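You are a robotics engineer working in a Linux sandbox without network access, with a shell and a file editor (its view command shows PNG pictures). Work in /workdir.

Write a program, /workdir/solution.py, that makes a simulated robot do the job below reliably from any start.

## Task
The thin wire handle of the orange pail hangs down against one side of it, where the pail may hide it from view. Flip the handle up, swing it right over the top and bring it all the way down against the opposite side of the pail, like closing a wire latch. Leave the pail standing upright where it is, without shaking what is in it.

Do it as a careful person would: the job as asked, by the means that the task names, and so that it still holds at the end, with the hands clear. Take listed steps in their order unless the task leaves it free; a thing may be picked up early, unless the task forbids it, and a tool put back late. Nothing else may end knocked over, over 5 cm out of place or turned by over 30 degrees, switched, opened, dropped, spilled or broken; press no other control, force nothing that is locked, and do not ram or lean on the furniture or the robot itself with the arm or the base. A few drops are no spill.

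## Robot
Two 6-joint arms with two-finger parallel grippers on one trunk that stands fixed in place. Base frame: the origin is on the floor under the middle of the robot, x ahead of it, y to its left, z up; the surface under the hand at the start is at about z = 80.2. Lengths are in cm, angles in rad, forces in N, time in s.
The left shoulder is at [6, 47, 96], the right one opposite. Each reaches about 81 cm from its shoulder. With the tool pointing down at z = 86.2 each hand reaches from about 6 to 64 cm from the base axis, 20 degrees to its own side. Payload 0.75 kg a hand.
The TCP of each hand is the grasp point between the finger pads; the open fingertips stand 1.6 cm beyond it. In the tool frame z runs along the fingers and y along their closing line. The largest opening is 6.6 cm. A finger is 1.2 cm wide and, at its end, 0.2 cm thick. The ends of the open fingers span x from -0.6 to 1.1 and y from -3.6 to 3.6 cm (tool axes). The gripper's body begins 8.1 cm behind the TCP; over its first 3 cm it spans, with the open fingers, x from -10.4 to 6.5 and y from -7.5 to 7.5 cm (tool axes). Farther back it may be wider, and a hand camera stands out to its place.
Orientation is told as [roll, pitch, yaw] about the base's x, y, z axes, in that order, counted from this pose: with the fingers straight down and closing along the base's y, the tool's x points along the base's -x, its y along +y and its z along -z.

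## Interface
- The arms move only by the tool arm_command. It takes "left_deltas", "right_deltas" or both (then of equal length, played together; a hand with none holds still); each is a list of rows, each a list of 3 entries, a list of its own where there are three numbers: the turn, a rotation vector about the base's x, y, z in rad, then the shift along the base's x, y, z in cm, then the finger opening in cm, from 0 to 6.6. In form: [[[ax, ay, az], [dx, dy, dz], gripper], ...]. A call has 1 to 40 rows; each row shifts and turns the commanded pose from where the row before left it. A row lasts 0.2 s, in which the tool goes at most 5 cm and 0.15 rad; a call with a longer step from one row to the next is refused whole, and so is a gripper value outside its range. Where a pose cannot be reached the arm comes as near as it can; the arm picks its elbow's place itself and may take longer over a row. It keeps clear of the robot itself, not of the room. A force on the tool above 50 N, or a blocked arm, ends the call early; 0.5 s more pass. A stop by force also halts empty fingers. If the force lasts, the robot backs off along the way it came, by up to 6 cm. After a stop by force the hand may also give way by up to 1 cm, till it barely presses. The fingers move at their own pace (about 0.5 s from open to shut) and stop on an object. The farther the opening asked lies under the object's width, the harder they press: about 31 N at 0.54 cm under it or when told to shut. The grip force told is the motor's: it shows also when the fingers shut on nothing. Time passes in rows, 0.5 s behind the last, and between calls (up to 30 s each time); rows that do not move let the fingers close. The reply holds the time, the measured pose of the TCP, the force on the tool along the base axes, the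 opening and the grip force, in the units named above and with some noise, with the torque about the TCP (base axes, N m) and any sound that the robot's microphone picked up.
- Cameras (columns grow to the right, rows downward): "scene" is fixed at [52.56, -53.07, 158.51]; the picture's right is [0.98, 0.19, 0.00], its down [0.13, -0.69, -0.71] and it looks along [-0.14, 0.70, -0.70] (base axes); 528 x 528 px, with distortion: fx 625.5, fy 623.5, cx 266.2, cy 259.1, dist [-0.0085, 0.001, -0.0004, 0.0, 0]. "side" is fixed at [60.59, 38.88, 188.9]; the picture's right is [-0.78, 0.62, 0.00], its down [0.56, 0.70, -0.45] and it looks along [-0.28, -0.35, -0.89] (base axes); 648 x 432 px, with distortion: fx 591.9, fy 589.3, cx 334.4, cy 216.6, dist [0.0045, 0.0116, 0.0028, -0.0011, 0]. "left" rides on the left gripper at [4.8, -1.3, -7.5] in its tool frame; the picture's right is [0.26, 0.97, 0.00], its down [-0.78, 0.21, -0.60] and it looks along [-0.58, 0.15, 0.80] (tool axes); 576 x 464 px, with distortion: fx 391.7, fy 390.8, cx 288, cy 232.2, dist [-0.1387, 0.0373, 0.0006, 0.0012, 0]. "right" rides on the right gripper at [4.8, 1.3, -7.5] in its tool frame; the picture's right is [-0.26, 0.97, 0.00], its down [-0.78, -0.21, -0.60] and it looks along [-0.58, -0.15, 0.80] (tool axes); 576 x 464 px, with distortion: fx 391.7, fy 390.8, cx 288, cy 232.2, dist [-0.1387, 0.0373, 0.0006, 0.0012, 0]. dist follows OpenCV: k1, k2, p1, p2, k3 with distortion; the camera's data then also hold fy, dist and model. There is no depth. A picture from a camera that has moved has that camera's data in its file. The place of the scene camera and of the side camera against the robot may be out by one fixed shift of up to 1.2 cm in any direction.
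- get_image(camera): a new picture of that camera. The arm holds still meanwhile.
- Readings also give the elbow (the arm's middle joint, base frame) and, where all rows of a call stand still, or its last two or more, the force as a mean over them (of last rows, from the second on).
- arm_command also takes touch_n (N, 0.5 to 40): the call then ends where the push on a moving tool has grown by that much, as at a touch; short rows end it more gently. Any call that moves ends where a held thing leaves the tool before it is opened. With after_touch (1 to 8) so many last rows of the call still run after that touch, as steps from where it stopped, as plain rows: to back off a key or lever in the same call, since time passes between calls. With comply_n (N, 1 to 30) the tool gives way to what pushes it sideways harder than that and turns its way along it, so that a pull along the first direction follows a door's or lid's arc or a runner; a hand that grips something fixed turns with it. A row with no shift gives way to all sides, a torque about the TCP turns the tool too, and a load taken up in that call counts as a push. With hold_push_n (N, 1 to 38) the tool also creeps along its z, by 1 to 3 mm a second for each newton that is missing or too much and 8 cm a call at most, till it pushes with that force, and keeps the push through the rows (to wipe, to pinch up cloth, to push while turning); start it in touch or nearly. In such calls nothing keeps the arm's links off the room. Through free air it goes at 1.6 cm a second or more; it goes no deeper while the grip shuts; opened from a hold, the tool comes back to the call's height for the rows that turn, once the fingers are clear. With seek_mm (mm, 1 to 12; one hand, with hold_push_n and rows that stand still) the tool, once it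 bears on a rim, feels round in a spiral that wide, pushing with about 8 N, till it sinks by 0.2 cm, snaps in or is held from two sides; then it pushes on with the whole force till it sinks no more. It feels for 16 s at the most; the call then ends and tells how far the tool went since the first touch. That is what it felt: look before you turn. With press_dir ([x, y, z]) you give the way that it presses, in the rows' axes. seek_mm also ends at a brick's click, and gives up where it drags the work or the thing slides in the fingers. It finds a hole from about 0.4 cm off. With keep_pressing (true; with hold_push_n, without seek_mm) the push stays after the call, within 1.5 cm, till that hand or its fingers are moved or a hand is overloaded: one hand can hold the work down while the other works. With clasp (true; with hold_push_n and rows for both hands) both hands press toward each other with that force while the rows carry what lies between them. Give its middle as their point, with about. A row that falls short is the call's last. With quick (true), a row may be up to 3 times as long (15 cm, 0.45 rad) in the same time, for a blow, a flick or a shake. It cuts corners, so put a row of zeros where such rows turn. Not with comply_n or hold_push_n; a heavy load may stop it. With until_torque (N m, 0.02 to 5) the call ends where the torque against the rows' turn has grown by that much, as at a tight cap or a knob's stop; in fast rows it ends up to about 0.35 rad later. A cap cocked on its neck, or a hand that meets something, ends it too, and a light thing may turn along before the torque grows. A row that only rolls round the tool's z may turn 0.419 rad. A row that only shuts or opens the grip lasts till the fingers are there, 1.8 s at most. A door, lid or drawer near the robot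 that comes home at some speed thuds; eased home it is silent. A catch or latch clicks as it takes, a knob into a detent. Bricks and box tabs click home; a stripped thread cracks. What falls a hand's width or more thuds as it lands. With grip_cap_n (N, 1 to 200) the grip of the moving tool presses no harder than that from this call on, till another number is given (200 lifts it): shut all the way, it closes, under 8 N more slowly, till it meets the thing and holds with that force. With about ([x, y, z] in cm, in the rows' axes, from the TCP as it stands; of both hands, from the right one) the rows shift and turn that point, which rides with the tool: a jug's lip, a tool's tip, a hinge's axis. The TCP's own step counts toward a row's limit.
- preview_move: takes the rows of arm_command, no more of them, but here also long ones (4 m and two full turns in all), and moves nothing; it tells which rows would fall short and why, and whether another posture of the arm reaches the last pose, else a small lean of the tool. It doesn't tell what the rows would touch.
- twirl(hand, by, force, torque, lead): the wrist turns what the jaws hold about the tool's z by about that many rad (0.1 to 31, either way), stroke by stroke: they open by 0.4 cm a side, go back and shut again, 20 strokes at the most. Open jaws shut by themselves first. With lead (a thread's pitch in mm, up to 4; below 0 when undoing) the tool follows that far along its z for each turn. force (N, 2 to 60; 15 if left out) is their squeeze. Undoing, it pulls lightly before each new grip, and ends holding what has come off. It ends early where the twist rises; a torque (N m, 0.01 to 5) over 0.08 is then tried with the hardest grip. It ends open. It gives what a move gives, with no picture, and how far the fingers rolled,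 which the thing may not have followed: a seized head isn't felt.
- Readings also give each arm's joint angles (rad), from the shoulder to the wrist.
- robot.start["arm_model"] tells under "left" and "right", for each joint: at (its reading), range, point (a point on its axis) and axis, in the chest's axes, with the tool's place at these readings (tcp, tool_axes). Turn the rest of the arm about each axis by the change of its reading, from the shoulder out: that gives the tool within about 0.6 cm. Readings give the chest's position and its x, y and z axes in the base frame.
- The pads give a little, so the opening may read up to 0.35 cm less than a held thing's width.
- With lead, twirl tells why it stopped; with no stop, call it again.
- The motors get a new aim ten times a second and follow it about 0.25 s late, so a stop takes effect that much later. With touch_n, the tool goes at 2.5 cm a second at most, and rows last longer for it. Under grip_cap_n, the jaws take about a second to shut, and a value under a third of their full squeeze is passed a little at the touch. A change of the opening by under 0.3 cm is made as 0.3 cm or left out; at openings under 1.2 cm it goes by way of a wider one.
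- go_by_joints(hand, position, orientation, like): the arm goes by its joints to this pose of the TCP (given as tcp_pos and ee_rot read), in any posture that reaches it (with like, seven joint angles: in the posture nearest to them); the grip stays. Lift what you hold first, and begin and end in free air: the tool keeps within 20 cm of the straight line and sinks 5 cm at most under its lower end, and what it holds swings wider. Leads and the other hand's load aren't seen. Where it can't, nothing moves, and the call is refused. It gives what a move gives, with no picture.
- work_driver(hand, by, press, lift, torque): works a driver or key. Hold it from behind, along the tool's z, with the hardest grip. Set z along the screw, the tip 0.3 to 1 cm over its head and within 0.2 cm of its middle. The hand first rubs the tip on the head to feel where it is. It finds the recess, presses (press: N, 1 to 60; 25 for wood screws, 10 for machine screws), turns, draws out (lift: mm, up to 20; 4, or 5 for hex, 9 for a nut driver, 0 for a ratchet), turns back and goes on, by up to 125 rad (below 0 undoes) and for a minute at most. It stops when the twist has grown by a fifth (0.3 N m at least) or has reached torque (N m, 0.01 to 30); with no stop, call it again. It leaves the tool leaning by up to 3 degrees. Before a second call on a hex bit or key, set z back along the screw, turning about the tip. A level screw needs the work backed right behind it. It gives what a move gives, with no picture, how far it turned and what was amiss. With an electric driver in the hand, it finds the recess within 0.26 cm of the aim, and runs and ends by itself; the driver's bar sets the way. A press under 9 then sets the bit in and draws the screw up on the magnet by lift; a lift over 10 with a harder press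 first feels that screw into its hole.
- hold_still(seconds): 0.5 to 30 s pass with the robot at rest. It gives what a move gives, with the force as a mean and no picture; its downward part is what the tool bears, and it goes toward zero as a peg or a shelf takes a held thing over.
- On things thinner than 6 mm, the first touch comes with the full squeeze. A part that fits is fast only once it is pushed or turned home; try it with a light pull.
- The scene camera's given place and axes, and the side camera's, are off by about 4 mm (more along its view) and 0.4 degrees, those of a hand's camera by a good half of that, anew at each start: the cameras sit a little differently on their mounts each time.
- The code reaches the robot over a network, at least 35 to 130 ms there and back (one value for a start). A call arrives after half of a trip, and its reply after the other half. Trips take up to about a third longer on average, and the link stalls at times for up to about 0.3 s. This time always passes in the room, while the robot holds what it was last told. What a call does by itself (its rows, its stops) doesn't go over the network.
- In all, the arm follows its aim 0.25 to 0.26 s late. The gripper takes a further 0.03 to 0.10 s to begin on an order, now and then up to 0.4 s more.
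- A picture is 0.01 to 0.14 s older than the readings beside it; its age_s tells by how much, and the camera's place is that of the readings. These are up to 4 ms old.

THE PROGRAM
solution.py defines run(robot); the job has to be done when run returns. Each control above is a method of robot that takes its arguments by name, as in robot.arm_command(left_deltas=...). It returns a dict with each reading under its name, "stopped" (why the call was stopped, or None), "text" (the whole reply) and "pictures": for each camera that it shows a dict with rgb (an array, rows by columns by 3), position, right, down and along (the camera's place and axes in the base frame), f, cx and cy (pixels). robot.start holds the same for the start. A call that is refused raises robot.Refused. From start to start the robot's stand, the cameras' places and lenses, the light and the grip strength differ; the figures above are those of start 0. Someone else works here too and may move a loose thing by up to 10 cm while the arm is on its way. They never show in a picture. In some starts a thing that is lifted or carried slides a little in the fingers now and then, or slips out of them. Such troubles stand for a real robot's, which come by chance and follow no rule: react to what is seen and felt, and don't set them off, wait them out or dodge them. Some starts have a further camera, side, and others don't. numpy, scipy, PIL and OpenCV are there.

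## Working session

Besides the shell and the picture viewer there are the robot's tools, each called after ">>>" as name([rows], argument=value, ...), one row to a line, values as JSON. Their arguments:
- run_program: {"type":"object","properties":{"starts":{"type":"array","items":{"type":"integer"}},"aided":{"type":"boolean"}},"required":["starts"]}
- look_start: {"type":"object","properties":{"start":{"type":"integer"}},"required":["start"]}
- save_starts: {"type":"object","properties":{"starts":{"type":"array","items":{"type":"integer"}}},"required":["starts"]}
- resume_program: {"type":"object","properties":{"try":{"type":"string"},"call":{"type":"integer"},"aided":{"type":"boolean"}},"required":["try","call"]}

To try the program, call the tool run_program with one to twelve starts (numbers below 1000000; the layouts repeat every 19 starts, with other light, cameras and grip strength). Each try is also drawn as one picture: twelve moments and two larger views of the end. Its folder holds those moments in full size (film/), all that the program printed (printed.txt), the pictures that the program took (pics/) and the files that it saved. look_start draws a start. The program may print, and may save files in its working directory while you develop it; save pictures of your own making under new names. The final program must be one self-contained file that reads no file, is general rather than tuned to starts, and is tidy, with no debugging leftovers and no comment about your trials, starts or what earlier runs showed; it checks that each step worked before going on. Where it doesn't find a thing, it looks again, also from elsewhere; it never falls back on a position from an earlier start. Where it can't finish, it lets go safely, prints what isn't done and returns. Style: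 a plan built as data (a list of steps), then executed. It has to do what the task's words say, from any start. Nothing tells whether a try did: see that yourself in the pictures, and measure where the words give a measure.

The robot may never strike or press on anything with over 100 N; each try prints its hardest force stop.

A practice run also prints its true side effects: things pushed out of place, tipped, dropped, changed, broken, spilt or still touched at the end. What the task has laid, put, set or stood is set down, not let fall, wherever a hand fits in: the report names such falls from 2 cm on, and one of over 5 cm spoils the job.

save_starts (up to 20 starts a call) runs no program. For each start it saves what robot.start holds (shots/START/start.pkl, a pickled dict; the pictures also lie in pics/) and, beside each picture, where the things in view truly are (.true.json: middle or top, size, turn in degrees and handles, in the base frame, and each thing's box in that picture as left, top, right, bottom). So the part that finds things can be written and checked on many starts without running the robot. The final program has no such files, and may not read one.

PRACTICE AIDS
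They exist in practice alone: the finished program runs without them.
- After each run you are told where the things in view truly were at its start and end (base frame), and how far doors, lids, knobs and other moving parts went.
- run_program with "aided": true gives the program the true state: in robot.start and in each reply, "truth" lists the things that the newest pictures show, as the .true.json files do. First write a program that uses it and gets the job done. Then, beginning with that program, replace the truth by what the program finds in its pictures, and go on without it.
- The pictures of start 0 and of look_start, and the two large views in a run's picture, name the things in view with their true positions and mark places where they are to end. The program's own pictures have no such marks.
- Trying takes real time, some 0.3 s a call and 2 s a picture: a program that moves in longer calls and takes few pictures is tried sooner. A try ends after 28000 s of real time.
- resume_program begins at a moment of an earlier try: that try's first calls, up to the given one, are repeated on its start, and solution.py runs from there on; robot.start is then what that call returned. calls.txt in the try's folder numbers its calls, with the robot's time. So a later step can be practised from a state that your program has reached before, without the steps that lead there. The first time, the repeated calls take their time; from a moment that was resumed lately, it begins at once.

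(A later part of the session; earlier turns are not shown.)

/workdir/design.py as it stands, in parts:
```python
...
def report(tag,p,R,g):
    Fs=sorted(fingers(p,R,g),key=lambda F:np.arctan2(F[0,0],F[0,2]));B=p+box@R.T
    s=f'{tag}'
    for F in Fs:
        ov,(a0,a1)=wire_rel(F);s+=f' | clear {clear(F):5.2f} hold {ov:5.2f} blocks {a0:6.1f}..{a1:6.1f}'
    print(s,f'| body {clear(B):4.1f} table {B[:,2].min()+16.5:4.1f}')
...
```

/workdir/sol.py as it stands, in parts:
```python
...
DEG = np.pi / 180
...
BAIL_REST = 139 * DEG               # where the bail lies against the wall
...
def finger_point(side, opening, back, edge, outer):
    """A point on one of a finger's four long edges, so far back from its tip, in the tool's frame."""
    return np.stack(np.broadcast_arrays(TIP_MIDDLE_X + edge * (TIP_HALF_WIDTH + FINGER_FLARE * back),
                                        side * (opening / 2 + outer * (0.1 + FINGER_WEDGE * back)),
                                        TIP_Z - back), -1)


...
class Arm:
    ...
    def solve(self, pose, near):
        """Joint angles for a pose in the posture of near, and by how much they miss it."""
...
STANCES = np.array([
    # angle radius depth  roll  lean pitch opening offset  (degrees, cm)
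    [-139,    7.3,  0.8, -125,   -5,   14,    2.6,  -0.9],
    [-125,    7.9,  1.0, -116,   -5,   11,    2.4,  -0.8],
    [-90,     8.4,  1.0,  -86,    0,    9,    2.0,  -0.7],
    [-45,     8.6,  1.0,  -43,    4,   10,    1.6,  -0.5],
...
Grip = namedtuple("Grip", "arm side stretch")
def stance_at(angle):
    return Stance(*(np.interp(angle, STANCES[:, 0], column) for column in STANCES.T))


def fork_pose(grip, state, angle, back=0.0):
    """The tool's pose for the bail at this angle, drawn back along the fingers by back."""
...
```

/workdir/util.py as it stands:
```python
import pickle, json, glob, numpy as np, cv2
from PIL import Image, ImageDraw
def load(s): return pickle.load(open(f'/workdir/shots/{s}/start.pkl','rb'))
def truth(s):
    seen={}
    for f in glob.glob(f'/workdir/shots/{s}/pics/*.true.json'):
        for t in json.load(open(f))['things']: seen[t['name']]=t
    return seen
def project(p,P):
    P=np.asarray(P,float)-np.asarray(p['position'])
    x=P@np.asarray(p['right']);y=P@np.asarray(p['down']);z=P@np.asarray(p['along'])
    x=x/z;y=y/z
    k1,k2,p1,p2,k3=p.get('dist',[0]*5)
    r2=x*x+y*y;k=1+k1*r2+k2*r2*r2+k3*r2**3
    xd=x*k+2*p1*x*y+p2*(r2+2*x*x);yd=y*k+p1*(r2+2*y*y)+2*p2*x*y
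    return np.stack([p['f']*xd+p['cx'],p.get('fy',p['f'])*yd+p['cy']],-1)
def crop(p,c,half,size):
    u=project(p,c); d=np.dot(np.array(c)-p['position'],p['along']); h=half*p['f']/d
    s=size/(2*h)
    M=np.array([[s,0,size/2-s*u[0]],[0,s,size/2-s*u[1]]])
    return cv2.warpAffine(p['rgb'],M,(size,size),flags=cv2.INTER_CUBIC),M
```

```bash
cd /workdir && python3 con.py 017_start109 015_start3 | cut -c1-190; ls runs/017_start109/pics | grep png; cat t16.py; cat ovl.py
```

```text
017_start109
#22 bail  139.0  | x -0.6: back  0.05 gap  1.14 | x 0.4: back -1.07 gap  0.57 | x 1.1: back -2.08 gap  0.10 
#24 bail  139.0  | x -0.6: back  1.90 gap  1.13 | x 0.4: back  0.87 gap  0.60 | x 1.1: back -0.10 gap  0.12 
#26 bail  133.9  | x -0.6: back  1.90 gap  0.68 | x 0.4: back  0.87 gap  0.11 | x 1.1: back -0.12 gap -0.33  MOVED [0.2  0.1  0.   0.04 0.   0.  ]
#27 bail  126.6  | x -0.6: back  1.97 gap  0.21 | x 0.4: back  0.86 gap -0.27 | x 1.1: back -0.19 gap -0.62  MOVED [0.3  0.   0.   0.03 0.   0.  ]
#29 bail  119.6  | x -0.6: back  2.06 gap  0.13 | x 0.4: back  0.97 gap -0.26 | x 1.1: back -0.05 gap -0.55  MOVED [0.3  0.   0.   0.05 0.   0.  ]
#30 bail  107.3  | x -0.6: back  2.02 gap -0.03 | x 0.4: back  0.99 gap -0.24 | x 1.1: back  0.06 gap -0.37  MOVED [0.1  0.   0.   0.01 0.   0.  ]
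#32 bail  102.1  | x -0.6: back  2.01 gap  0.15 | x 0.4: back  0.95 gap -0.04 | x 1.1: back  0.02 gap -0.15 
#33 bail   98.7  | x -0.6: back  1.95 gap  0.11 | x 0.4: back  0.91 gap -0.01 | x 1.1: back -0.04 gap -0.07  MOVED [ 0.1 -0.1  0.   0.   0.   0. ]
#34 bail   89.6  | x -0.6: back  1.97 gap  0.14 | x 0.4: back  0.99 gap  0.11 | x 1.1: back  0.15 gap  0.11  MOVED [-0.1  0.   0.   0.   0.   0. ]
#35 bail   76.9  | x -0.6: back  1.90 gap  0.27 | x 0.4: back  0.99 gap  0.34 | x 1.1: back  0.20 gap  0.43  MOVED [0.1  0.   0.   0.01 0.   0.  ]
#36 bail   67.5  | x -0.6: back  1.83 gap  0.40 | x 0.4: back  1.02 gap  0.51 | x 1.1: back  0.30 gap  0.64 
#37 bail   60.6  | x -0.6: back  1.85 gap  0.31 | x 0.4: back  1.19 gap  0.40 | x 1.1: back  0.61 gap  0.49  MOVED [-0.2   0.1   0.   -0.02  0.    0.  ]
#39 bail   47.9  | x -0.6: back  2.00 gap  0.27 | x 0.4: back  1.45 gap  0.42 | x 1.1: back  0.98 gap  0.56  MOVED [0.1  0.1  0.   0.01 0.   0.  ]
#40 bail   37.9  | x -0.6: back  1.85 gap  0.24 | x 0.4: back  1.36 gap  0.40 | x 1.1: back  0.94 gap  0.53  MOVED [-0.1  0.1  0.   0.   0.   0. ]
#41 bail   28.6  | x -0.6: back  1.50 gap  0.27 | x 0.4: back  1.05 gap  0.42 | x 1.1: back  0.65 gap  0.55 
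#43 bail   22.1  | x -0.6: back  1.16 gap  0.08 | x 0.4: back  0.74 gap  0.18 | x 1.1: back  0.37 gap  0.28 
#44 bail   11.5  | x -0.6: back  1.22 gap  0.03 | x 0.4: back  0.86 gap  0.14 | x 1.1: back  0.54 gap  0.24  MOVED [-0.1  0.   0.   0.   0.   0. ]
#45 bail    3.7  | x -0.6: back  1.36 gap  0.07 | x 0.4: back  1.07 gap  0.13 | x 1.1: back  0.79 gap  0.19 
#46 bail   -4.2  | x -0.6: back  1.11 gap  0.10 | x 0.4: back  0.82 gap  0.13 | x 1.1: back  0.55 gap  0.16 
#47 bail  -17.4  | x -0.6: back  1.25 gap  0.13 | x 0.4: back  1.02 gap  0.06 | x 1.1: back  0.77 gap -0.00 
#48 bail  -26.3  | x -0.6: back  1.19 gap  0.06 | x 0.4: back  0.93 gap  0.01 | x 1.1: back  0.68 gap -0.02 
#49 bail  -35.7  | x -0.6: back  1.21 gap  0.05 | x 0.4: back  0.95 gap  0.02 | x 1.1: back  0.70 gap  0.00 
#51 bail  -44.0  | x -0.6: back  1.19 gap  0.02 | x 0.4: back  0.90 gap  0.01 | x 1.1: back  0.61 gap  0.01 
#52 bail  -51.1  | x -0.6: back  1.33 gap -0.01 | x 0.4: back  1.00 gap  0.01 | x 1.1: back  0.71 gap  0.03  MOVED [0.1 0.  0.  0.  0.  0. ]
#53 bail  -62.9  | x -0.6: back  1.41 gap  0.05 | x 0.4: back  1.06 gap  0.04 | x 1.1: back  0.74 gap  0.05 
#54 bail  -71.4  | x -0.6: back  1.34 gap  0.12 | x 0.4: back  0.96 gap  0.13 | x 1.1: back  0.60 gap  0.15 
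#55 bail  -79.8  | x -0.6: back  1.42 gap  0.16 | x 0.4: back  0.99 gap  0.17 | x 1.1: back  0.62 gap  0.19  MOVED [0.   0.   0.   0.01 0.   0.  ]
#57 bail  -88.6  | x -0.6: back  1.36 gap  0.13 | x 0.4: back  0.89 gap  0.14 | x 1.1: back  0.48 gap  0.16  MOVED [0.2  0.   0.   0.02 0.   0.  ]
#58 bail  -95.8  | x -0.6: back  1.39 gap  0.21 | x 0.4: back  0.86 gap  0.21 | x 1.1: back  0.42 gap  0.23  MOVED [0.1 0.  0.  0.  0.  0. ]
#59 bail -104.2  | x -0.6: back  1.53 gap  0.40 | x 0.4: back  1.01 gap  0.37 | x 1.1: back  0.54 gap  0.37  MOVED [0.1  0.1  0.   0.02 0.   0.  ]
#61 bail -113.7  | x -0.6: back  1.60 gap  0.44 | x 0.4: back  1.01 gap  0.38 | x 1.1: back  0.51 gap  0.36  MOVED [0.3  0.1  0.   0.03 0.01 0.  ]
#62 bail -122.5  | x -0.6: back  1.66 gap  0.60 | x 0.4: back  1.04 gap  0.52 | x 1.1: back  0.49 gap  0.48  MOVED [0.1  0.   0.   0.01 0.   0.  ]
#64 bail -133.2  | x -0.6: back  1.44 gap  0.25 | x 0.4: back  0.77 gap  0.07 | x 1.1: back  0.19 gap -0.04 
#65 bail -139.0  | x -0.6: back  1.47 gap  0.53 | x 0.4: back  0.81 gap  0.31 | x 1.1: back  0.23 gap  0.17 
#67 bail -139.0  | x -0.6: back -1.40 gap  0.66 | x 0.4: back -2.03 gap  0.45 | x 1.1: back -2.57 gap  0.31 
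015_start3
#23 bail  139.0  | x -0.6: back  0.04 gap  1.17 | x 0.4: back -0.87 gap  0.59 | x 1.1: back -1.68 gap  0.17 
#25 bail  139.0  | x -0.6: back  1.70 gap  1.12 | x 0.4: back  0.78 gap  0.54 | x 1.1: back -0.03 gap  0.13 
#27 bail  132.8  | x -0.6: back  1.77 gap  0.86 | x 0.4: back  0.79 gap  0.36 | x 1.1: back -0.09 gap  0.01 
#28 bail  123.0  | x -0.6: back  2.13 gap  0.60 | x 0.4: back  1.25 gap  0.26 | x 1.1: back  0.47 gap  0.02 
#30 bail  115.6  | x -0.6: back  2.01 gap  0.50 | x 0.4: back  1.16 gap  0.24 | x 1.1: back  0.39 gap  0.05 
#31 bail  107.3  | x -0.6: back  1.94 gap  0.34 | x 0.4: back  1.10 gap  0.16 | x 1.1: back  0.35 gap  0.04 
#33 bail   98.1  | x -0.6: back  1.78 gap  0.22 | x 0.4: back  0.88 gap  0.13 | x 1.1: back  0.09 gap  0.08 
#34 bail   89.2  | x -0.6: back  1.76 gap  0.14 | x 0.4: back  0.87 gap  0.11 | x 1.1: back  0.12 gap  0.11 
#35 bail   76.8  | x -0.6: back  1.89 gap  0.04 | x 0.4: back  1.13 gap  0.10 | x 1.1: back  0.44 gap  0.17 
#36 bail   68.8  | x -0.6: back  1.95 gap  0.09 | x 0.4: back  1.27 gap  0.15 | x 1.1: back  0.67 gap  0.21 
#37 bail   59.5  | x -0.6: back  1.85 gap  0.05 | x 0.4: back  1.23 gap  0.13 | x 1.1: back  0.70 gap  0.21 
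#39 bail   49.0  | x -0.6: back  1.76 gap  0.02 | x 0.4: back  1.21 gap  0.12 | x 1.1: back  0.74 gap  0.22 
#40 bail   39.3  | x -0.6: back  1.58 gap  0.02 | x 0.4: back  1.08 gap  0.13 | x 1.1: back  0.64 gap  0.24 
#41 bail   29.8  | x -0.6: back  1.59 gap  0.04 | x 0.4: back  1.18 gap  0.13 | x 1.1: back  0.82 gap  0.22 
#43 bail   23.0  | x -0.6: back  1.24 gap -0.15 | x 0.4: back  0.84 gap -0.08 | x 1.1: back  0.47 gap -0.02 
#44 bail   12.1  | x -0.6: back  1.33 gap -0.19 | x 0.4: back  0.98 gap -0.12 | x 1.1: back  0.67 gap -0.05 
#45 bail    6.4  | x -0.6: back  1.14 gap -0.16 | x 0.4: back  0.83 gap -0.16 | x 1.1: back  0.53 gap -0.14 
#46 bail   -2.1  | x -0.6: back  1.13 gap -0.16 | x 0.4: back  0.83 gap -0.18 | x 1.1: back  0.56 gap -0.19 
#47 bail  -14.2  | x -0.6: back  1.16 gap  0.29 | x 0.4: back  0.88 gap  0.28 | x 1.1: back  0.62 gap  0.26 
#48 bail  -24.9  | x -0.6: back  1.19 gap  0.27 | x 0.4: back  0.91 gap  0.26 | x 1.1: back  0.66 gap  0.25 
#49 bail  -33.5  | x -0.6: back  1.27 gap  0.23 | x 0.4: back  0.96 gap  0.24 | x 1.1: back  0.69 gap  0.25 
#51 bail  -44.3  | x -0.6: back  1.25 gap  0.05 | x 0.4: back  0.93 gap  0.05 | x 1.1: back  0.63 gap  0.06 
#52 bail  -53.1  | x -0.6: back  1.37 gap  0.07 | x 0.4: back  1.04 gap  0.07 | x 1.1: back  0.76 gap  0.08 
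#53 bail  -62.1  | x -0.6: back  1.39 gap  0.08 | x 0.4: back  1.04 gap  0.09 | x 1.1: back  0.71 gap  0.11 
#54 bail  -71.5  | x -0.6: back  1.45 gap  0.13 | x 0.4: back  1.04 gap  0.13 | x 1.1: back  0.68 gap  0.14 
#55 bail  -79.5  | x -0.6: back  1.40 gap  0.11 | x 0.4: back  0.98 gap  0.13 | x 1.1: back  0.59 gap  0.15 
#57 bail  -87.3  | x -0.6: back  1.49 gap  0.07 | x 0.4: back  1.04 gap  0.09 | x 1.1: back  0.65 gap  0.11 
#58 bail  -97.4  | x -0.6: back  1.51 gap  0.13 | x 0.4: back  1.00 gap  0.11 | x 1.1: back  0.57 gap  0.11 
#59 bail -105.9  | x -0.6: back  1.41 gap  0.17 | x 0.4: back  0.85 gap  0.11 | x 1.1: back  0.36 gap  0.09 
#61 bail -114.7  | x -0.6: back  1.57 gap  0.13 | x 0.4: back  0.97 gap  0.07 | x 1.1: back  0.46 gap  0.03 
#62 bail -125.6  | x -0.6: back  1.65 gap  0.27 | x 0.4: back  1.02 gap  0.13 | x 1.1: back  0.46 gap  0.04 
#64 bail -134.2  | x -0.6: back  1.51 gap  0.32 | x 0.4: back  0.86 gap  0.12 | x 1.1: back  0.29 gap -0.01 
#65 bail -139.0  | x -0.6: back  1.51 gap  0.64 | x 0.4: back  0.89 gap  0.42 | x 1.1: back  0.34 gap  0.28 
#67 bail -139.0  | x -0.6: back -1.54 gap  0.75 | x 0.4: back -2.20 gap  0.53 | x 1.1: back -2.78 gap  0.39 
000_left.png
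000_right.png
000_scene.png
000_side.png
001_scene.png
002_side.png
005_scene.png
006_side.png
007_right.png
011_right.png
015_right.png
019_right.png
021_right.png
024_right.png
026_right.png
028_right.png
031_right.png
034_right.png
038_right.png
046_right.png
051_right.png
061_right.png
068_right.png
073_right.png
076_right.png
080_right.png
084_right.png
import sys,ovl,numpy as np
from sol import *
ims=[]
for a in sys.argv[1:]:
    run,r=a.split(':');F=ovl.fits(run)
    for k in eval(r):
        f=F[k];ims.append(ovl.draw(f['view'],f['pic'],f['state'],f"{run[9:]} #{f['n']} bail {f['state'][BAIL]/DEG:.0f}"))
ovl.sheet(ims,3,576)
import sys,pickle,numpy as np,cv2
from PIL import Image
from sol import *
def fits(run):
    st,log=pickle.load(open(f'/workdir/runs/{run}/log.pkl','rb'));out=[];pic=None;n=0
    for e in log:
        if e[0]!='note':n+=1
        if e[0]=='get_image':pic=e[2]['pictures'][e[1]['camera']];tr=e[2].get('truth')
        if e[0]=='note' and e[1][0]=='fit':
            _,start,prior,cov,state,tool,opening,pos=e[1]
            if tool is None:continue
            v=View(pic,tool,opening,tool[1].T@(pos-np.array(pic['position'])));out.append(dict(n=n,pic=pic,view=v,start=start,prior=prior,cov=cov,state=state,truth=tr))
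    return out
def draw(v,pic,state,tag=''):
    im=np.array(pic['rgb']).copy()
    cs,_=cv2.findContours(1-v.clear,cv2.RETR_LIST,cv2.CHAIN_APPROX_NONE);cv2.drawContours(im,cs,-1,(0,120,255),1)
    o,place=pail_model(v,True)(state);m=match_lines(v,o,lambda p:place(state,p),0.2)
    for q,sh,f in zip(v.project(place(state,o.points)),m.shown,m.found):
        if sh:cv2.circle(im,(int(q[0]*16),int(q[1]*16)),28,(0,255,0) if f else(255,0,255),-1,cv2.LINE_AA,4)
    cv2.putText(im,tag,(4,16),0,.55,(255,255,0),1,cv2.LINE_AA);return im
def sheet(ims,cols=3,W=500):
    ims=[cv2.resize(i,(W,int(W*464/576)),interpolation=cv2.INTER_AREA) for i in ims]
    while len(ims)%cols:ims.append(0*ims[0])
    Image.fromarray(np.vstack([np.hstack(ims[i:i+cols]) for i in range(0,len(ims),cols)])).save('/workdir/viz/s.png')
if __name__=='__main__':
    F=fits(sys.argv[1]);a,b=int(sys.argv[2]),int(sys.argv[3])
    sheet([draw(f['view'],f['pic'],f['state'],f"#{f['n']} bail {f['state'][BAIL]/DEG:.0f}") for f in F[a:b]],int(sys.argv[4]) if len(sys.argv)>4 else 3,int(sys.argv[5]) if len(sys.argv)>5 else 500)
```

```bash
cd /workdir && python3 - <<'EOF'
import pickle,json
st,log=pickle.load(open('runs/017_start109/log.pkl','rb'))
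for t in st['truth']:print(t)
n=0
for e in log:
    if e[0]=='note':continue
    n+=1
    if e[0]=='arm_command':
        r=e[2];print(n,r['right_ft_force'],r['right_moment'],r['right_opening'],r['right_finger_force'],e[1]['right_deltas'][-1][-1])
EOF
```

```text
{'name': 'wire bail', 'centre': [63.1, -14.7, 89.5], 'handles': [[66.6, -15.0, 85.5]], 'moves': 'turns', 'axis': [-0.09, -1.0, 0.0], 'pivot': [57.8, -14.3, 95.6], 'now': -139.0, 'shut_open': [139.0, 0.0]}
{'name': 'vice jaw', 'centre': [32.9, 70.2, 86.1], 'moves': 'slides', 'axis': [-1.0, 0.09, 0.0], 'now': 0.0, 'shut_open': [0.0, 8.0]}
{'name': 'vice screw bar', 'centre': [25.5, 70.8, 83.7], 'handles': [[25.3, 70.8, 83.7]], 'moves': 'turns', 'axis': [-1.0, 0.09, 0.0], 'pivot': [27.1, 70.7, 83.7], 'now': 0.0, 'shut_open': [0.0, 200.0]}
{'name': 'paint pail', 'centre': [57.8, -14.3, 88.6], 'size': [19.8, 18.1, 19.0], 'yaw': -95.0, 'tilt': 0, 'foot_top_z': [79.1, 98.1]}
3 [1.5, -1.1, 4.2] [-0.02, 0.09, 0.38] 6.61 0.1 6.6
7 [20.5, -4.4, -3.1] [-0.25, 0.03, -0.32] 6.61 0.1 6.6
8 [18.1, -4.5, -2.6] [-0.02, -0.06, -0.38] 6.61 0.0 6.6
10 [-16.2, 3.2, -1.4] [-0.02, 0.02, 0.34] 6.61 0.0 6.6
11 [-17.8, 3.7, 1.1] [-0.02, -0.01, 0.39] 6.61 0.1 6.6
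13 [15.6, -4.9, -8.3] [0.06, -0.1, 0.38] 6.61 0.1 6.6
14 [15.2, -4.0, -8.3] [0.28, -0.12, 0.14] 6.61 0.1 6.6
16 [-14.3, 0.5, 4.8] [0.09, -0.04, 0.34] 6.61 0.1 6.6
18 [-16.2, 0.6, 4.4] [-0.29, 0.04, -0.12] 6.61 0.0 6.6
20 [16.0, -1.2, -9.5] [0.29, -0.07, 0.16] 6.61 0.1 6.6
22 [-15.5, -2.8, 4.1] [0.08, -0.08, 0.4] 2.7 0.0 2.6987114936930183
24 [-15.8, -2.0, 5.8] [-0.13, 0.05, 0.04] 2.7 0.0 2.6987114936930183
26 [-15.9, -0.1, 5.9] [-0.31, 0.05, -0.18] 2.7 0.2 2.5779271754179374
27 [-14.0, -1.0, 4.8] [-0.33, 0.12, -0.15] 2.41 0.5 2.457142857142857
29 [-17.5, -0.5, 4.9] [-0.17, 0.08, -0.28] 2.41 0.6 2.3357142857142854
30 [-1.5, 0.3, -6.7] [-0.31, 0.05, -0.22] 2.12 0.1 2.2142857142857144
32 [0.8, 1.3, -9.3] [-0.31, 0.08, -0.24] 2.12 0.1 2.085714285714286
33 [4.0, 0.8, -9.1] [-0.02, 0.02, -0.38] 2.12 0.2 2.085714285714286
34 [1.1, -0.6, -9.0] [0.2, 0.05, 0.11] 2.12 0.9 1.9733333333333334
35 [14.4, 1.2, -7.9] [-0.06, 0.01, 0.23] 1.83 0.5 1.8933333333333333
36 [14.5, 1.5, -7.2] [0.01, 0.02, -0.14] 1.83 0.6 1.8133333333333332
37 [25.1, 3.3, -5.1] [-0.13, 0.02, -0.37] 1.83 0.1 1.7333333333333334
39 [2.3, 0.0, -9.0] [0.01, 0.05, -0.39] 1.54 0.1 1.6444444444444444
40 [24.6, 2.0, -3.3] [0.04, 0.01, -0.03] 1.54 0.2 1.5545454545454547
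41 [22.6, 2.6, -4.4] [0.0, -0.02, -0.38] 1.54 0.4 1.4636363636363636
43 [-20.0, -0.8, 0.5] [0.03, 0.03, -0.38] 1.54 0.1 1.3792207792207793
44 [22.7, 2.2, -3.0] [-0.01, 0.01, -0.39] 1.22 0.1 1.3
45 [21.5, 2.3, -3.3] [-0.12, 0.01, -0.33] 1.22 0.0 1.3
46 [20.2, 1.7, -3.6] [0.05, 0.02, -0.33] 1.22 0.0 1.3
47 [21.4, 2.1, -4.8] [-0.19, -0.03, -0.14] 1.22 0.1 1.3402597402597403
48 [20.3, 2.9, -3.4] [-0.28, -0.04, -0.24] 1.54 0.1 1.4246753246753248
49 [19.7, 2.0, -4.4] [-0.26, -0.02, -0.13] 1.54 0.2 1.5090909090909093
51 [19.1, 0.8, -4.3] [-0.08, 0.07, 0.28] 1.54 0.6 1.590909090909091
52 [2.3, 0.8, 4.4] [-0.1, 0.0, -0.36] 1.54 0.0 1.6711111111111112
53 [1.2, 0.3, 5.1] [-0.17, 0.01, -0.36] 1.83 0.1 1.751111111111111
54 [2.2, 2.7, 4.2] [-0.08, 0.0, -0.38] 1.83 0.0 1.8311111111111111
55 [-2.6, 2.3, 4.4] [-0.16, -0.03, -0.35] 1.83 0.1 1.9111111111111112
57 [-13.2, -1.4, 2.8] [-0.21, -0.01, -0.12] 1.83 0.0 1.9851851851851852
58 [-12.7, 0.2, 4.8] [0.23, 0.05, 0.09] 2.15 0.0 2.0761904761904764
59 [-14.4, -0.6, 4.2] [-0.08, 0.03, -0.24] 2.15 0.2 2.1714285714285713
61 [-17.1, 0.4, 3.6] [-0.13, -0.01, -0.36] 2.15 0.5 2.28
62 [-16.8, 1.0, 4.4] [-0.08, 0.0, -0.41] 2.44 0.1 2.3885714285714283
64 [-19.9, -0.7, 3.9] [-0.08, -0.08, -0.4] 2.44 0.3 2.507142857142857
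65 [-20.7, -0.6, 5.9] [0.23, 0.09, 0.18] 2.44 0.1 2.6
67 [-23.1, 0.5, 4.6] [-0.03, -0.11, -0.37] 2.44 0.0 2.6
68 [-25.1, 3.1, 2.8] [-0.01, -0.12, -0.36] 6.61 0.0 6.6
70 [-30.1, 9.1, 2.2] [-0.21, -0.04, -0.29] 6.61 0.0 6.6
71 [25.5, -6.6, -5.4] [0.28, -0.01, 0.24] 6.61 0.0 6.6
72 [19.1, -6.1, -4.4] [0.0, 0.03, 0.3] 6.61 0.0 6.6
73 [1.3, -2.7, -6.8] [-0.08, 0.07, 0.36] 6.61 0.0 6.6
74 [-24.2, 5.0, -2.0] [-0.1, 0.06, 0.37] 6.61 0.0 6.6
75 [13.3, 8.5, 12.5] [0.18, -0.09, 0.02] 6.61 0.0 6.6
```

```bash
cd /workdir && cat design.py; echo ------; cat path_eval.py; echo ------; cat opt.py
```

```text
from util import *
from sol import *
from kin import Kin,toolR
np.set_printoptions(precision=2,suppress=True,linewidth=170)
def wy(r): return BAIL_HALF_WIDTH*np.sqrt(1-(r/BAIL_REACH)**(2/BAIL_FULLNESS))
def fork(th,r,depth,roll,psi,pit,off=0,side=-1):
    a=side*Y;z=(-a*np.cos(psi*DEG)+X*np.sin(psi*DEG))*np.cos(pit*DEG)-Z*np.sin(pit*DEG)
    R=toolR(z,bail_radial(roll*DEG));W=r*bail_radial(th*DEG)+wy(r)*a
    et=bail_radial((th+90)*DEG);sg=np.sign(R[:,1]@et)
    return W-R@np.array([TIP_MIDDLE_X,sg*off,TIP_Z-depth]),R
b,e,o=np.meshgrid(np.linspace(0,6,41),np.linspace(-1,1,11),[0,1],indexing='ij')
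def fingers(p,R,g): return [p+finger_point(s,g,b.ravel(),e.ravel(),o.ravel())@R.T for s in(-1,1)]
prof=np.array([(wall_radius(z),z) for z in np.arange(-16.5,-0.9,.1)]+[(9.45,z) for z in np.arange(-.9,1.9,.1)]+[(9.55,z) for z in np.arange(1.9,2.6,.1)]+[(r,2.52) for r in np.arange(0,9.5,.1)])
def clear(P):
    rz=np.c_[np.hypot(P[:,0],P[:,1]),P[:,2]];d=np.linalg.norm(rz[:,None]-prof,axis=-1).min(1)
    inside=(rz[:,1]<2.52)&(rz[:,0]<np.where(rz[:,1]>-.9,9.45,wall_radius(rz[:,1])))
    lug=np.linalg.norm(np.maximum(np.abs(np.abs(P)-[0,9.5,0])-[1,.7,1.1],0),axis=1)
    return np.minimum(np.where(inside,-d,d),lug).min()
ph=np.linspace(.02,np.pi-.02,300);wr,wyy=BAIL_REACH*np.sin(ph)**BAIL_FULLNESS,BAIL_HALF_WIDTH*np.cos(ph)
def wire_rel(F):
    """overlap of a finger inside the wire's sweep, and the range of bail angles it blocks"""
    r=np.hypot(F[:,0],F[:,2]);an=np.degrees(np.arctan2(F[:,0],F[:,2]))
    d=np.hypot(r[:,None]-wr,F[:,1,None]-wyy).min(1);ins=(r<BAIL_REACH)&(np.abs(F[:,1])<wy(np.minimum(r,13.37)))
    near=d<.2;pad=np.degrees(.17/r)
    return np.where(ins,d,-d).max(),((an-pad)[near].min(),(an+pad)[near].max()) if near.any() else (np.nan,np.nan)
box=np.array([[x,y,z] for x in np.linspace(-10.4,6.5,12) for y in np.linspace(-7.5,7.5,9) for z in(-8.1,-11)])
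box=box[(np.abs(box[:,1])<3)|(np.abs(box[:,0])<4)]
def report(tag,p,R,g):
    Fs=sorted(fingers(p,R,g),key=lambda F:np.arctan2(F[0,0],F[0,2]));B=p+box@R.T
    s=f'{tag}'
    for F in Fs:
        ov,(a0,a1)=wire_rel(F);s+=f' | clear {clear(F):5.2f} hold {ov:5.2f} blocks {a0:6.1f}..{a1:6.1f}'
    print(s,f'| body {clear(B):4.1f} table {B[:,2].min()+16.5:4.1f}')
if __name__=='__main__':
    for psi in(0,15,30):
        for pit in(15,):
            for r in(6.5,8,9.5):
                report(f'psi {psi} pit {pit} r {r}',*fork(139,r,.6,118,psi,pit,.65),3)
    for psi in(-20,-10,0,15):
        for r in(6.5,8,9.5):
            report(f'end psi {psi} r {r}',*fork(-139,r,.7,-125,psi,15,-1.1),3)
    for s in range(19):
        d=load(s);t=truth(s)['wire bail'];pv=np.array(t['pivot']);side=1 if pv[1]>0 else -1;Rz=rotation(Z*np.arctan2(t['axis'][0],-t['axis'][1]))
        out=[]
        for psi in(0,10,20,30,40):
            p,R=fork(90,10,2,90,psi,15,0,side);out.append(np.linalg.norm(pv+Rz@(p-20*R[:,2])-[6,47*side,96]))
        print(s,np.array(out).round(),end=' ')
------
from design import *
st=np.zeros(8)
for extra in(0,15,-15):
  print('extra',extra)
  for th in [139,135,130,122,115,103,90,78,65,50,35]+([0,-45,-60,-75,-90,-103,-115,-122,-130,-135,-139] if extra==0 else []):
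    report(f'{th:4d}',*fork_pose(Grip(None,-1,extra*DEG),st,th*DEG),stance_at(th*DEG).opening)
print('left');
for th in(139,90,-139):report(f'{th:4d}',*fork_pose(Grip(None,1,0),st,th*DEG),stance_at(th*DEG).opening)
------
from design import *
from scipy.optimize import minimize
import design
b,e,o=np.meshgrid(np.linspace(0,5,21),np.linspace(-1,1,5),[0,1],indexing='ij')
def fingers(p,R,g): return [p+finger_point(s,g,b.ravel(),e.ravel(),o.ravel())@R.T for s in(-1,1)]
def margins(th,r,depth,roll,psi,pit,g,off):
    p,R=fork(th,r,depth,roll,psi,pit,off)
    Fs=sorted(fingers(p,R,g),key=lambda F:np.arctan2(F[0,0],F[0,2]));B=p+box@R.T
    c=min(clear(F) for F in Fs);h=[wire_rel(F)[0] for F in Fs]
    return c,h[0],h[1],clear(B),np.linalg.norm(np.array([59,-2,96.5])+p-20*R[:,2]-[6,-47,96])
if __name__=='__main__':
  for th in(115,90,65):
    for psi in(0,15,30):
      for r in(6,7.5,9,10.3):
        best=None
        for depth in np.arange(.6,3,.2):
          for roll in (th-25,th-12,th):
            for pit in(5,18):
              m=margins(th,r,depth,roll,psi,pit,2.2,.6);s=min(m[0],m[1],m[2],m[3]-.5)
              if best is None or s>best[0]:best=(s,depth,roll,pit,np.array(m))
        print(th,psi,r,np.round(best[:4],2),best[4],flush=True)
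```

```bash
cd /workdir && cat > slip.py <<'EOF'
from design import *
import sol,sys
bb,ee=np.meshgrid(np.linspace(0,3,61),np.linspace(-1,1,21),indexing='ij')
def contact(p,R,g,th):
    """where the hanging wire lies on the bearing finger: true bail angle, point"""
    best=None
    for s in(-1,1):
        F=p+finger_point(s,g,bb.ravel(),ee.ravel(),0)@R.T
        r=np.hypot(F[:,0],F[:,2]);an=np.abs(np.arctan2(F[:,0],F[:,2]))
        d=np.hypot(r[:,None]-wr,F[:,1,None]-wyy).min(1);ok=d<.17
        if not ok.any():continue
        a=np.where(ok,an-np.sqrt(np.maximum(.17**2-d**2,0))/r,9);k=a.argmin()
        if best is None or a[k]>best[0]:best=(a[k],F[k])
    return best[0]*np.sign(th),best[1]
def drag(stretch):
    G=Grip(None,-1,stretch*DEG);st=np.zeros(8);out=[]
    for seq in(np.arange(139,55,-2.),np.arange(-55,-141,-2.)):
        D=np.zeros(2);tr=[]
        for a,b_ in zip(seq,seq[1:]):
            (p,R),(p2,R2)=fork_pose(G,st,a*DEG),fork_pose(G,st,b_*DEG);g,g2=stance_at(a*DEG).opening,stance_at(b_*DEG).opening
            th,c=contact(p,R,g,a)
            if abs(th)>BAIL_REST:continue
            loc=(c-p)@R;loc[1]*=g2/g;v=p2+R2@loc-c
            D+=np.linalg.solve(np.c_[X,Y,np.cross(Y,c)],v)[:2];tr.append(D.copy())
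        out.append(np.array(tr)[[len(tr)//4,len(tr)//2,3*len(tr)//4,-1]].T)
    return out
def show(T=None,rep=True):
    if T is not None: sol.STANCES[:]=np.array(T)*[DEG,1,1,DEG,DEG,DEG,1,1]
    for s in(0,10):
        a,b_=drag(s);print('stretch',s,'lift dx',a[0],'dy',a[1],'| lower dx',b_[0],'dy',b_[1])
    if rep:
      st=np.zeros(8)
      for extra in(0,10):
        print('extra',extra)
        for th in [139,133,125,115,103,90,78,65,50]+([0,-45,-60,-75,-90,-103,-115,-125,-133,-139] if extra==0 else []):
            report(f'{th:4d}',*fork_pose(Grip(None,-1,extra*DEG),st,th*DEG),stance_at(th*DEG).opening)
T0=sol.STANCES/[DEG,1,1,DEG,DEG,DEG,1,1]
if __name__=='__main__':
    show()
    for r in(7.4,7.9,8.4):
        T=T0.copy();T[:,1]=r;print('\nradius',r);show(T)
EOF
python3 slip.py
```

```text
stretch 0 lift dx [0.75 0.89 0.95 1.02] dy [0.6  0.77 0.82 0.77] | lower dx [0.17 0.4  0.7  1.67] dy [-0.05 -0.16 -0.37 -0.92]
stretch 10 lift dx [0.81 0.96 1.04 1.14] dy [0.56 0.71 0.69 0.6 ] | lower dx [0.16 0.39 0.69 1.66] dy [-0.08 -0.19 -0.4  -0.95]
extra 0
 139 | clear  0.85 hold  1.45 blocks  110.2.. 127.2 | clear  0.88 hold  0.65 blocks  140.1.. 151.6 | body  5.1 table  5.9
 133 | clear  1.08 hold  1.46 blocks  105.4.. 121.2 | clear  1.03 hold  0.78 blocks  134.4.. 145.7 | body  4.9 table  5.9
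 125 | clear  1.40 hold  1.47 blocks   99.1.. 113.4 | clear  1.29 hold  0.95 blocks  126.6.. 138.2 | body  4.5 table  6.1
 115 | clear  1.32 hold  1.43 blocks   89.7.. 103.5 | clear  1.73 hold  0.97 blocks  116.6.. 127.3 | body  4.5 table  7.3
 103 | clear  1.35 hold  1.38 blocks   78.4..  92.8 | clear  2.09 hold  1.01 blocks  104.5.. 114.7 | body  4.6 table  8.9
  90 | clear  1.36 hold  1.32 blocks   67.1..  81.1 | clear  1.71 hold  1.05 blocks   91.4.. 100.3 | body  4.7 table 10.4
  78 | clear  0.99 hold  1.40 blocks   54.9..  69.9 | clear  1.68 hold  1.04 blocks   79.0..  87.7 | body  5.0 table 11.9
  65 | clear  1.84 hold  1.46 blocks   42.5..  57.6 | clear  1.28 hold  1.04 blocks   65.6..  73.8 | body  5.5 table 13.9
  50 | clear  3.34 hold  1.49 blocks   29.1..  43.4 | clear  2.17 hold  1.05 blocks   50.2..  58.0 | body  6.2 table 15.0
   0 | clear  5.27 hold  1.19 blocks  -11.7..  -2.6 | clear  5.30 hold  0.99 blocks    3.0..   9.8 | body  8.4 table 16.1
 -45 | clear  2.63 hold  1.08 blocks  -53.1.. -45.7 | clear  3.85 hold  1.16 blocks  -38.1.. -29.1 | body  8.3 table 15.5
 -60 | clear  1.32 hold  1.06 blocks  -67.7.. -60.7 | clear  2.44 hold  1.24 blocks  -52.2.. -42.4 | body  7.9 table 14.8
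 -75 | clear  1.44 hold  1.05 blocks  -83.1.. -75.7 | clear  1.10 hold  1.30 blocks  -66.4.. -55.5 | body  7.5 table 12.7
 -90 | clear  1.61 hold  1.04 blocks  -98.3.. -90.7 | clear  1.22 hold  1.33 blocks  -80.4.. -69.4 | body  7.0 table 10.9
-103 | clear  1.95 hold  1.02 blocks -112.0..-103.9 | clear  1.31 hold  1.38 blocks  -92.3.. -80.3 | body  6.5 table  9.2
-115 | clear  1.67 hold  1.00 blocks -124.7..-116.0 | clear  1.30 hold  1.39 blocks -103.2.. -90.3 | body  6.1 table  7.5
-125 | clear  1.26 hold  1.00 blocks -135.3..-126.0 | clear  1.52 hold  1.38 blocks -112.3.. -99.2 | body  5.8 table  6.4
-133 | clear  0.98 hold  0.89 blocks -143.4..-133.9 | clear  1.27 hold  1.36 blocks -118.5..-104.8 | body  5.9 table  6.2
-139 | clear  0.81 hold  0.81 blocks -149.9..-139.6 | clear  1.08 hold  1.34 blocks -123.3..-108.7 | body  5.9 table  6.2
extra 10
 139 | clear  1.00 hold  1.33 blocks  110.1.. 128.9 | clear  0.90 hold  0.66 blocks  139.7.. 152.5 | body  4.1 table  5.9
 133 | clear  1.25 hold  1.33 blocks  105.2.. 122.3 | clear  1.08 hold  0.77 blocks  133.9.. 147.4 | body  3.8 table  6.0
 125 | clear  1.60 hold  1.31 blocks   97.8.. 114.0 | clear  1.38 hold  0.90 blocks  126.2.. 139.8 | body  3.4 table  6.1
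 115 | clear  1.43 hold  1.30 blocks   87.2.. 103.6 | clear  1.85 hold  0.91 blocks  116.4.. 129.6 | body  3.2 table  7.3
 103 | clear  1.50 hold  1.28 blocks   75.7..  92.8 | clear  2.23 hold  0.92 blocks  104.5.. 116.2 | body  3.1 table  9.0
  90 | clear  1.45 hold  1.25 blocks   63.5..  81.4 | clear  1.86 hold  0.94 blocks   91.4.. 101.5 | body  3.2 table 10.4
  78 | clear  1.06 hold  1.39 blocks   49.9..  70.0 | clear  1.83 hold  0.93 blocks   78.9..  88.2 | body  3.7 table 11.9
  65 | clear  1.80 hold  1.49 blocks   37.5..  57.7 | clear  1.41 hold  0.94 blocks   65.3..  73.8 | body  4.3 table 13.9
  50 | clear  3.29 hold  1.55 blocks   25.2..  43.4 | clear  2.21 hold  0.97 blocks   49.7..  57.8 | body  5.2 table 14.8

radius 7.4
stretch 0 lift dx [-0.14 -0.29 -0.39 -0.42] dy [0.3  0.33 0.34 0.28] | lower dx [0.03 0.05 0.04 0.08] dy [-0.06 -0.12 -0.18 -0.43]
stretch 10 lift dx [-0.07 -0.22 -0.3  -0.31] dy [0.26 0.26 0.24 0.11] | lower dx [0.02 0.04 0.03 0.08] dy [-0.08 -0.14 -0.21 -0.46]
extra 0
 139 | clear  0.85 hold  1.46 blocks  110.7.. 127.5 | clear  0.88 hold  0.64 blocks  140.1.. 151.5 | body  5.1 table  5.8
 133 | clear  1.05 hold  1.46 blocks  104.7.. 120.8 | clear  1.02 hold  0.79 blocks  134.4.. 146.0 | body  5.0 table  6.0
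 125 | clear  1.28 hold  1.47 blocks   97.8.. 112.4 | clear  1.20 hold  0.98 blocks  126.7.. 139.1 | body  4.9 table  6.4
 115 | clear  1.02 hold  1.44 blocks   87.9.. 102.5 | clear  1.55 hold  1.01 blocks  116.7.. 128.4 | body  4.9 table  7.5
 103 | clear  1.06 hold  1.41 blocks   77.1..  91.6 | clear  1.81 hold  1.05 blocks  104.6.. 115.5 | body  5.1 table  9.1
  90 | clear  1.01 hold  1.37 blocks   64.6..  80.0 | clear  1.34 hold  1.09 blocks   91.5.. 101.9 | body  5.4 table 10.4
  78 | clear  0.59 hold  1.45 blocks   53.1..  68.7 | clear  1.32 hold  1.07 blocks   79.3..  88.8 | body  5.7 table 11.7
  65 | clear  1.34 hold  1.51 blocks   39.8..  56.3 | clear  0.96 hold  1.06 blocks   65.9..  74.9 | body  6.1 table 13.4
  50 | clear  2.58 hold  1.52 blocks   26.5..  42.2 | clear  1.42 hold  1.07 blocks   50.5..  59.1 | body  6.8 table 14.3
   0 | clear  4.09 hold  1.17 blocks  -13.0..  -3.0 | clear  4.11 hold  0.95 blocks    3.5..  11.2 | body  8.8 table 14.9
 -45 | clear  1.82 hold  1.05 blocks  -54.1.. -45.8 | clear  3.00 hold  1.14 blocks  -37.0.. -27.0 | body  8.7 table 14.6
 -60 | clear  0.83 hold  1.04 blocks  -69.0.. -60.8 | clear  1.87 hold  1.23 blocks  -51.1.. -40.2 | body  8.3 table 14.2
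 -75 | clear  1.19 hold  1.04 blocks  -84.1.. -75.8 | clear  0.70 hold  1.30 blocks  -65.2.. -53.3 | body  7.9 table 12.4
 -90 | clear  1.28 hold  1.04 blocks  -99.2.. -90.7 | clear  0.90 hold  1.34 blocks  -79.2.. -66.4 | body  7.5 table 10.9
-103 | clear  1.65 hold  1.03 blocks -112.7..-103.9 | clear  1.03 hold  1.38 blocks  -91.3.. -77.7 | body  7.0 table  9.3
-115 | clear  1.51 hold  1.01 blocks -125.6..-115.9 | clear  1.02 hold  1.40 blocks -102.3.. -88.8 | body  6.5 table  7.8
-125 | clear  1.18 hold  1.01 blocks -136.1..-126.1 | clear  1.40 hold  1.38 blocks -111.5.. -97.3 | body  6.1 table  6.7
-133 | clear  0.97 hold  0.90 blocks -143.7..-133.9 | clear  1.24 hold  1.36 blocks -118.3..-104.1 | body  6.0 table  6.3
-139 | clear  0.81 hold  0.81 blocks -149.8..-139.6 | clear  1.09 hold  1.34 blocks -123.5..-109.2 | body  5.8 table  6.1
extra 10
 139 | clear  1.01 hold  1.33 blocks  110.7.. 129.1 | clear  0.90 hold  0.66 blocks  139.7.. 152.3 | body  4.1 table  5.9
 133 | clear  1.22 hold  1.32 blocks  104.3.. 122.0 | clear  1.06 hold  0.78 blocks  133.9.. 147.7 | body  3.9 table  6.1
 125 | clear  1.46 hold  1.32 blocks   96.3.. 112.9 | clear  1.29 hold  0.95 blocks  126.3.. 140.9 | body  3.8 table  6.4
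 115 | clear  1.17 hold  1.32 blocks   86.1.. 102.5 | clear  1.66 hold  0.96 blocks  116.5.. 130.2 | body  3.8 table  7.6
 103 | clear  1.20 hold  1.33 blocks   74.1..  91.8 | clear  1.92 hold  0.98 blocks  104.5.. 117.1 | body  3.8 table  9.2
  90 | clear  1.10 hold  1.33 blocks   61.4..  80.2 | clear  1.48 hold  1.01 blocks   91.5.. 102.7 | body  4.0 table 10.4
  78 | clear  0.64 hold  1.47 blocks   47.6..  68.7 | clear  1.45 hold  0.99 blocks   79.3..  89.0 | body  4.5 table 11.7
  65 | clear  1.29 hold  1.56 blocks   35.1..  56.4 | clear  1.09 hold  0.98 blocks   65.7..  75.0 | body  5.1 table 13.5
  50 | clear  2.54 hold  1.61 blocks   22.0..  42.0 | clear  1.47 hold  0.99 blocks   50.1..  59.1 | body  6.0 table 14.1

radius 7.9
stretch 0 lift dx [-0.15 -0.31 -0.4  -0.42] dy [0.3  0.33 0.33 0.25] | lower dx [0.04 0.06 0.05 0.09] dy [-0.04 -0.1  -0.16 -0.41]
stretch 10 lift dx [-0.08 -0.23 -0.3  -0.3 ] dy [0.26 0.26 0.2  0.06] | lower dx [0.03 0.04 0.04 0.08] dy [-0.06 -0.12 -0.19 -0.44]
extra 0
 139 | clear  0.89 hold  1.48 blocks  112.4.. 128.5 | clear  0.87 hold  0.61 blocks  140.1.. 150.7 | body  4.7 table  5.5
 133 | clear  1.13 hold  1.47 blocks  106.2.. 121.8 | clear  1.06 hold  0.75 blocks  134.3.. 145.2 | body  4.6 table  5.7
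 125 | clear  1.40 hold  1.47 blocks   99.1.. 113.4 | clear  1.29 hold  0.95 blocks  126.6.. 138.2 | body  4.5 table  6.1
 115 | clear  1.26 hold  1.43 blocks   89.1.. 103.3 | clear  1.69 hold  0.98 blocks  116.7.. 127.6 | body  4.6 table  7.3
 103 | clear  1.24 hold  1.39 blocks   78.1..  92.4 | clear  1.99 hold  1.03 blocks  104.5.. 115.2 | body  4.8 table  9.0
  90 | clear  1.18 hold  1.35 blocks   66.4..  80.6 | clear  1.53 hold  1.07 blocks   91.4.. 101.0 | body  5.0 table 10.4
  78 | clear  0.78 hold  1.43 blocks   54.0..  69.2 | clear  1.49 hold  1.06 blocks   79.2..  88.1 | body  5.4 table 11.8
  65 | clear  1.56 hold  1.49 blocks   41.5..  57.0 | clear  1.09 hold  1.06 blocks   65.8..  74.3 | body  5.8 table 13.6
  50 | clear  2.90 hold  1.51 blocks   28.0..  42.7 | clear  1.74 hold  1.06 blocks   50.5..  58.7 | body  6.5 table 14.6
   0 | clear  4.58 hold  1.18 blocks  -12.8..  -2.8 | clear  4.60 hold  0.97 blocks    3.3..  10.4 | body  8.7 table 15.4
 -45 | clear  2.16 hold  1.06 blocks  -53.5.. -45.8 | clear  3.36 hold  1.15 blocks  -37.5.. -28.2 | body  8.5 table 15.0
 -60 | clear  1.03 hold  1.05 blocks  -68.4.. -60.8 | clear  2.12 hold  1.24 blocks  -51.7.. -41.5 | body  8.2 table 14.5
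 -75 | clear  1.32 hold  1.05 blocks  -83.4.. -75.8 | clear  0.88 hold  1.30 blocks  -65.8.. -54.7 | body  7.8 table 12.6
 -90 | clear  1.45 hold  1.04 blocks  -98.5.. -90.8 | clear  1.06 hold  1.33 blocks  -79.9.. -68.0 | body  7.3 table 10.9
-103 | clear  1.84 hold  1.02 blocks -112.4..-103.8 | clear  1.20 hold  1.38 blocks  -92.0.. -79.4 | body  6.7 table  9.2
-115 | clear  1.63 hold  1.01 blocks -124.9..-116.0 | clear  1.24 hold  1.39 blocks -103.0.. -89.8 | body  6.2 table  7.5
-125 | clear  1.26 hold  1.00 blocks -135.3..-126.0 | clear  1.52 hold  1.38 blocks -112.3.. -99.2 | body  5.8 table  6.4
-133 | clear  1.00 hold  0.88 blocks -143.0..-133.8 | clear  1.32 hold  1.36 blocks -119.3..-105.3 | body  5.7 table  6.0
-139 | clear  0.79 hold  0.80 blocks -149.0..-139.7 | clear  1.14 hold  1.35 blocks -124.4..-110.5 | body  5.5 table  5.7
extra 10
 139 | clear  1.05 hold  1.35 blocks  111.8.. 130.2 | clear  0.89 hold  0.62 blocks  139.6.. 151.5 | body  3.7 table  5.5
 133 | clear  1.30 hold  1.33 blocks  105.2.. 123.1 | clear  1.11 hold  0.74 blocks  133.9.. 146.7 | body  3.6 table  5.7
 125 | clear  1.60 hold  1.31 blocks   97.8.. 114.0 | clear  1.38 hold  0.90 blocks  126.2.. 139.8 | body  3.4 table  6.1
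 115 | clear  1.37 hold  1.31 blocks   87.5.. 103.3 | clear  1.81 hold  0.92 blocks  116.4.. 129.1 | body  3.4 table  7.4
 103 | clear  1.38 hold  1.30 blocks   75.3..  92.4 | clear  2.12 hold  0.94 blocks  104.5.. 116.1 | body  3.4 table  9.1
  90 | clear  1.27 hold  1.29 blocks   62.5..  80.7 | clear  1.67 hold  0.98 blocks   91.5.. 101.8 | body  3.6 table 10.4
  78 | clear  0.83 hold  1.43 blocks   49.7..  69.5 | clear  1.63 hold  0.96 blocks   79.0..  88.6 | body  4.1 table 11.8
  65 | clear  1.52 hold  1.53 blocks   37.2..  57.2 | clear  1.22 hold  0.96 blocks   65.6..  74.5 | body  4.8 table 13.7
  50 | clear  2.86 hold  1.59 blocks   23.9..  42.9 | clear  1.78 hold  0.98 blocks   50.1..  58.6 | body  5.7 table 14.4

radius 8.4
stretch 0 lift dx [-0.16 -0.33 -0.41 -0.43] dy [0.3  0.33 0.31 0.22] | lower dx [0.06 0.1  0.1  0.14] dy [ 0.01 -0.   -0.07 -0.32]
stretch 10 lift dx [-0.09 -0.24 -0.3  -0.3 ] dy [0.26 0.26 0.18 0.04] | lower dx [0.05 0.09 0.08 0.12] dy [-0.02 -0.03 -0.09 -0.34]
extra 0
 139 | clear  0.91 hold  1.50 blocks  113.0.. 129.4 | clear  0.85 hold  0.58 blocks  140.1.. 150.0 | body  4.4 table  5.1
 133 | clear  1.19 hold  1.48 blocks  107.6.. 122.7 | clear  1.08 hold  0.72 blocks  134.3.. 144.5 | body  4.3 table  5.4
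 125 | clear  1.52 hold  1.46 blocks  100.3.. 114.2 | clear  1.37 hold  0.91 blocks  126.5.. 137.4 | body  4.2 table  5.8
 115 | clear  1.48 hold  1.42 blocks   90.2.. 104.0 | clear  1.83 hold  0.95 blocks  116.6.. 127.3 | body  4.3 table  7.1
 103 | clear  1.42 hold  1.37 blocks   79.1..  93.0 | clear  2.16 hold  1.00 blocks  104.6.. 114.4 | body  4.4 table  8.9
  90 | clear  1.36 hold  1.32 blocks   67.1..  81.1 | clear  1.71 hold  1.05 blocks   91.4.. 100.3 | body  4.7 table 10.4
  78 | clear  0.97 hold  1.40 blocks   54.7..  69.9 | clear  1.66 hold  1.04 blocks   79.1..  87.4 | body  5.1 table 11.9
  65 | clear  1.79 hold  1.47 blocks   42.2..  57.5 | clear  1.24 hold  1.04 blocks   65.6..  73.9 | body  5.6 table 13.9
  50 | clear  3.22 hold  1.50 blocks   28.6..  43.1 | clear  2.06 hold  1.06 blocks   50.3..  58.1 | body  6.3 table 14.9
   0 | clear  5.08 hold  1.19 blocks  -12.0..  -2.7 | clear  5.10 hold  0.98 blocks    3.1..   9.8 | body  8.5 table 15.9
 -45 | clear  2.50 hold  1.08 blocks  -52.9.. -45.8 | clear  3.71 hold  1.16 blocks  -37.9.. -29.3 | body  8.4 table 15.3
 -60 | clear  1.25 hold  1.06 blocks  -67.9.. -60.7 | clear  2.37 hold  1.24 blocks  -52.1.. -42.1 | body  8.0 table 14.7
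 -75 | clear  1.42 hold  1.05 blocks  -82.9.. -75.7 | clear  1.07 hold  1.30 blocks  -66.3.. -56.0 | body  7.5 table 12.7
 -90 | clear  1.61 hold  1.04 blocks  -98.3.. -90.7 | clear  1.22 hold  1.33 blocks  -80.4.. -69.4 | body  7.0 table 10.9
-103 | clear  2.02 hold  1.02 blocks -111.8..-103.9 | clear  1.37 hold  1.37 blocks  -92.6.. -80.2 | body  6.4 table  9.1
-115 | clear  1.76 hold  1.00 blocks -124.2..-116.0 | clear  1.47 hold  1.38 blocks -103.7.. -91.4 | body  5.9 table  7.3
-125 | clear  1.33 hold  0.98 blocks -135.1..-126.0 | clear  1.65 hold  1.37 blocks -113.1..-100.2 | body  5.5 table  6.1
-133 | clear  1.02 hold  0.87 blocks -142.8..-133.8 | clear  1.40 hold  1.36 blocks -120.0..-107.2 | body  5.3 table  5.6
-139 | clear  0.77 hold  0.79 blocks -148.4..-139.7 | clear  1.18 hold  1.35 blocks -125.2..-111.7 | body  5.1 table  5.4
extra 10
 139 | clear  1.08 hold  1.37 blocks  112.7.. 131.4 | clear  0.88 hold  0.58 blocks  139.9.. 151.5 | body  3.4 table  5.1
 133 | clear  1.37 hold  1.34 blocks  106.8.. 124.2 | clear  1.14 hold  0.70 blocks  133.8.. 145.9 | body  3.2 table  5.4
 125 | clear  1.72 hold  1.30 blocks   99.2.. 115.0 | clear  1.47 hold  0.86 blocks  126.2.. 139.6 | body  3.0 table  5.9
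 115 | clear  1.56 hold  1.28 blocks   87.9.. 104.2 | clear  1.95 hold  0.88 blocks  116.3.. 128.9 | body  2.9 table  7.2
 103 | clear  1.57 hold  1.27 blocks   75.6..  93.0 | clear  2.30 hold  0.90 blocks  104.5.. 115.9 | body  3.0 table  9.0
  90 | clear  1.45 hold  1.25 blocks   63.5..  81.4 | clear  1.86 hold  0.94 blocks   91.4.. 101.5 | body  3.2 table 10.4
  78 | clear  1.03 hold  1.39 blocks   50.7..  70.0 | clear  1.81 hold  0.93 blocks   78.9..  87.9 | body  3.7 table 11.9
  65 | clear  1.75 hold  1.50 blocks   38.1..  57.6 | clear  1.38 hold  0.94 blocks   65.3..  73.9 | body  4.4 table 13.9
  50 | clear  3.18 hold  1.56 blocks   24.6..  43.3 | clear  2.10 hold  0.97 blocks   49.7..  58.0 | body  5.3 table 14.7
```

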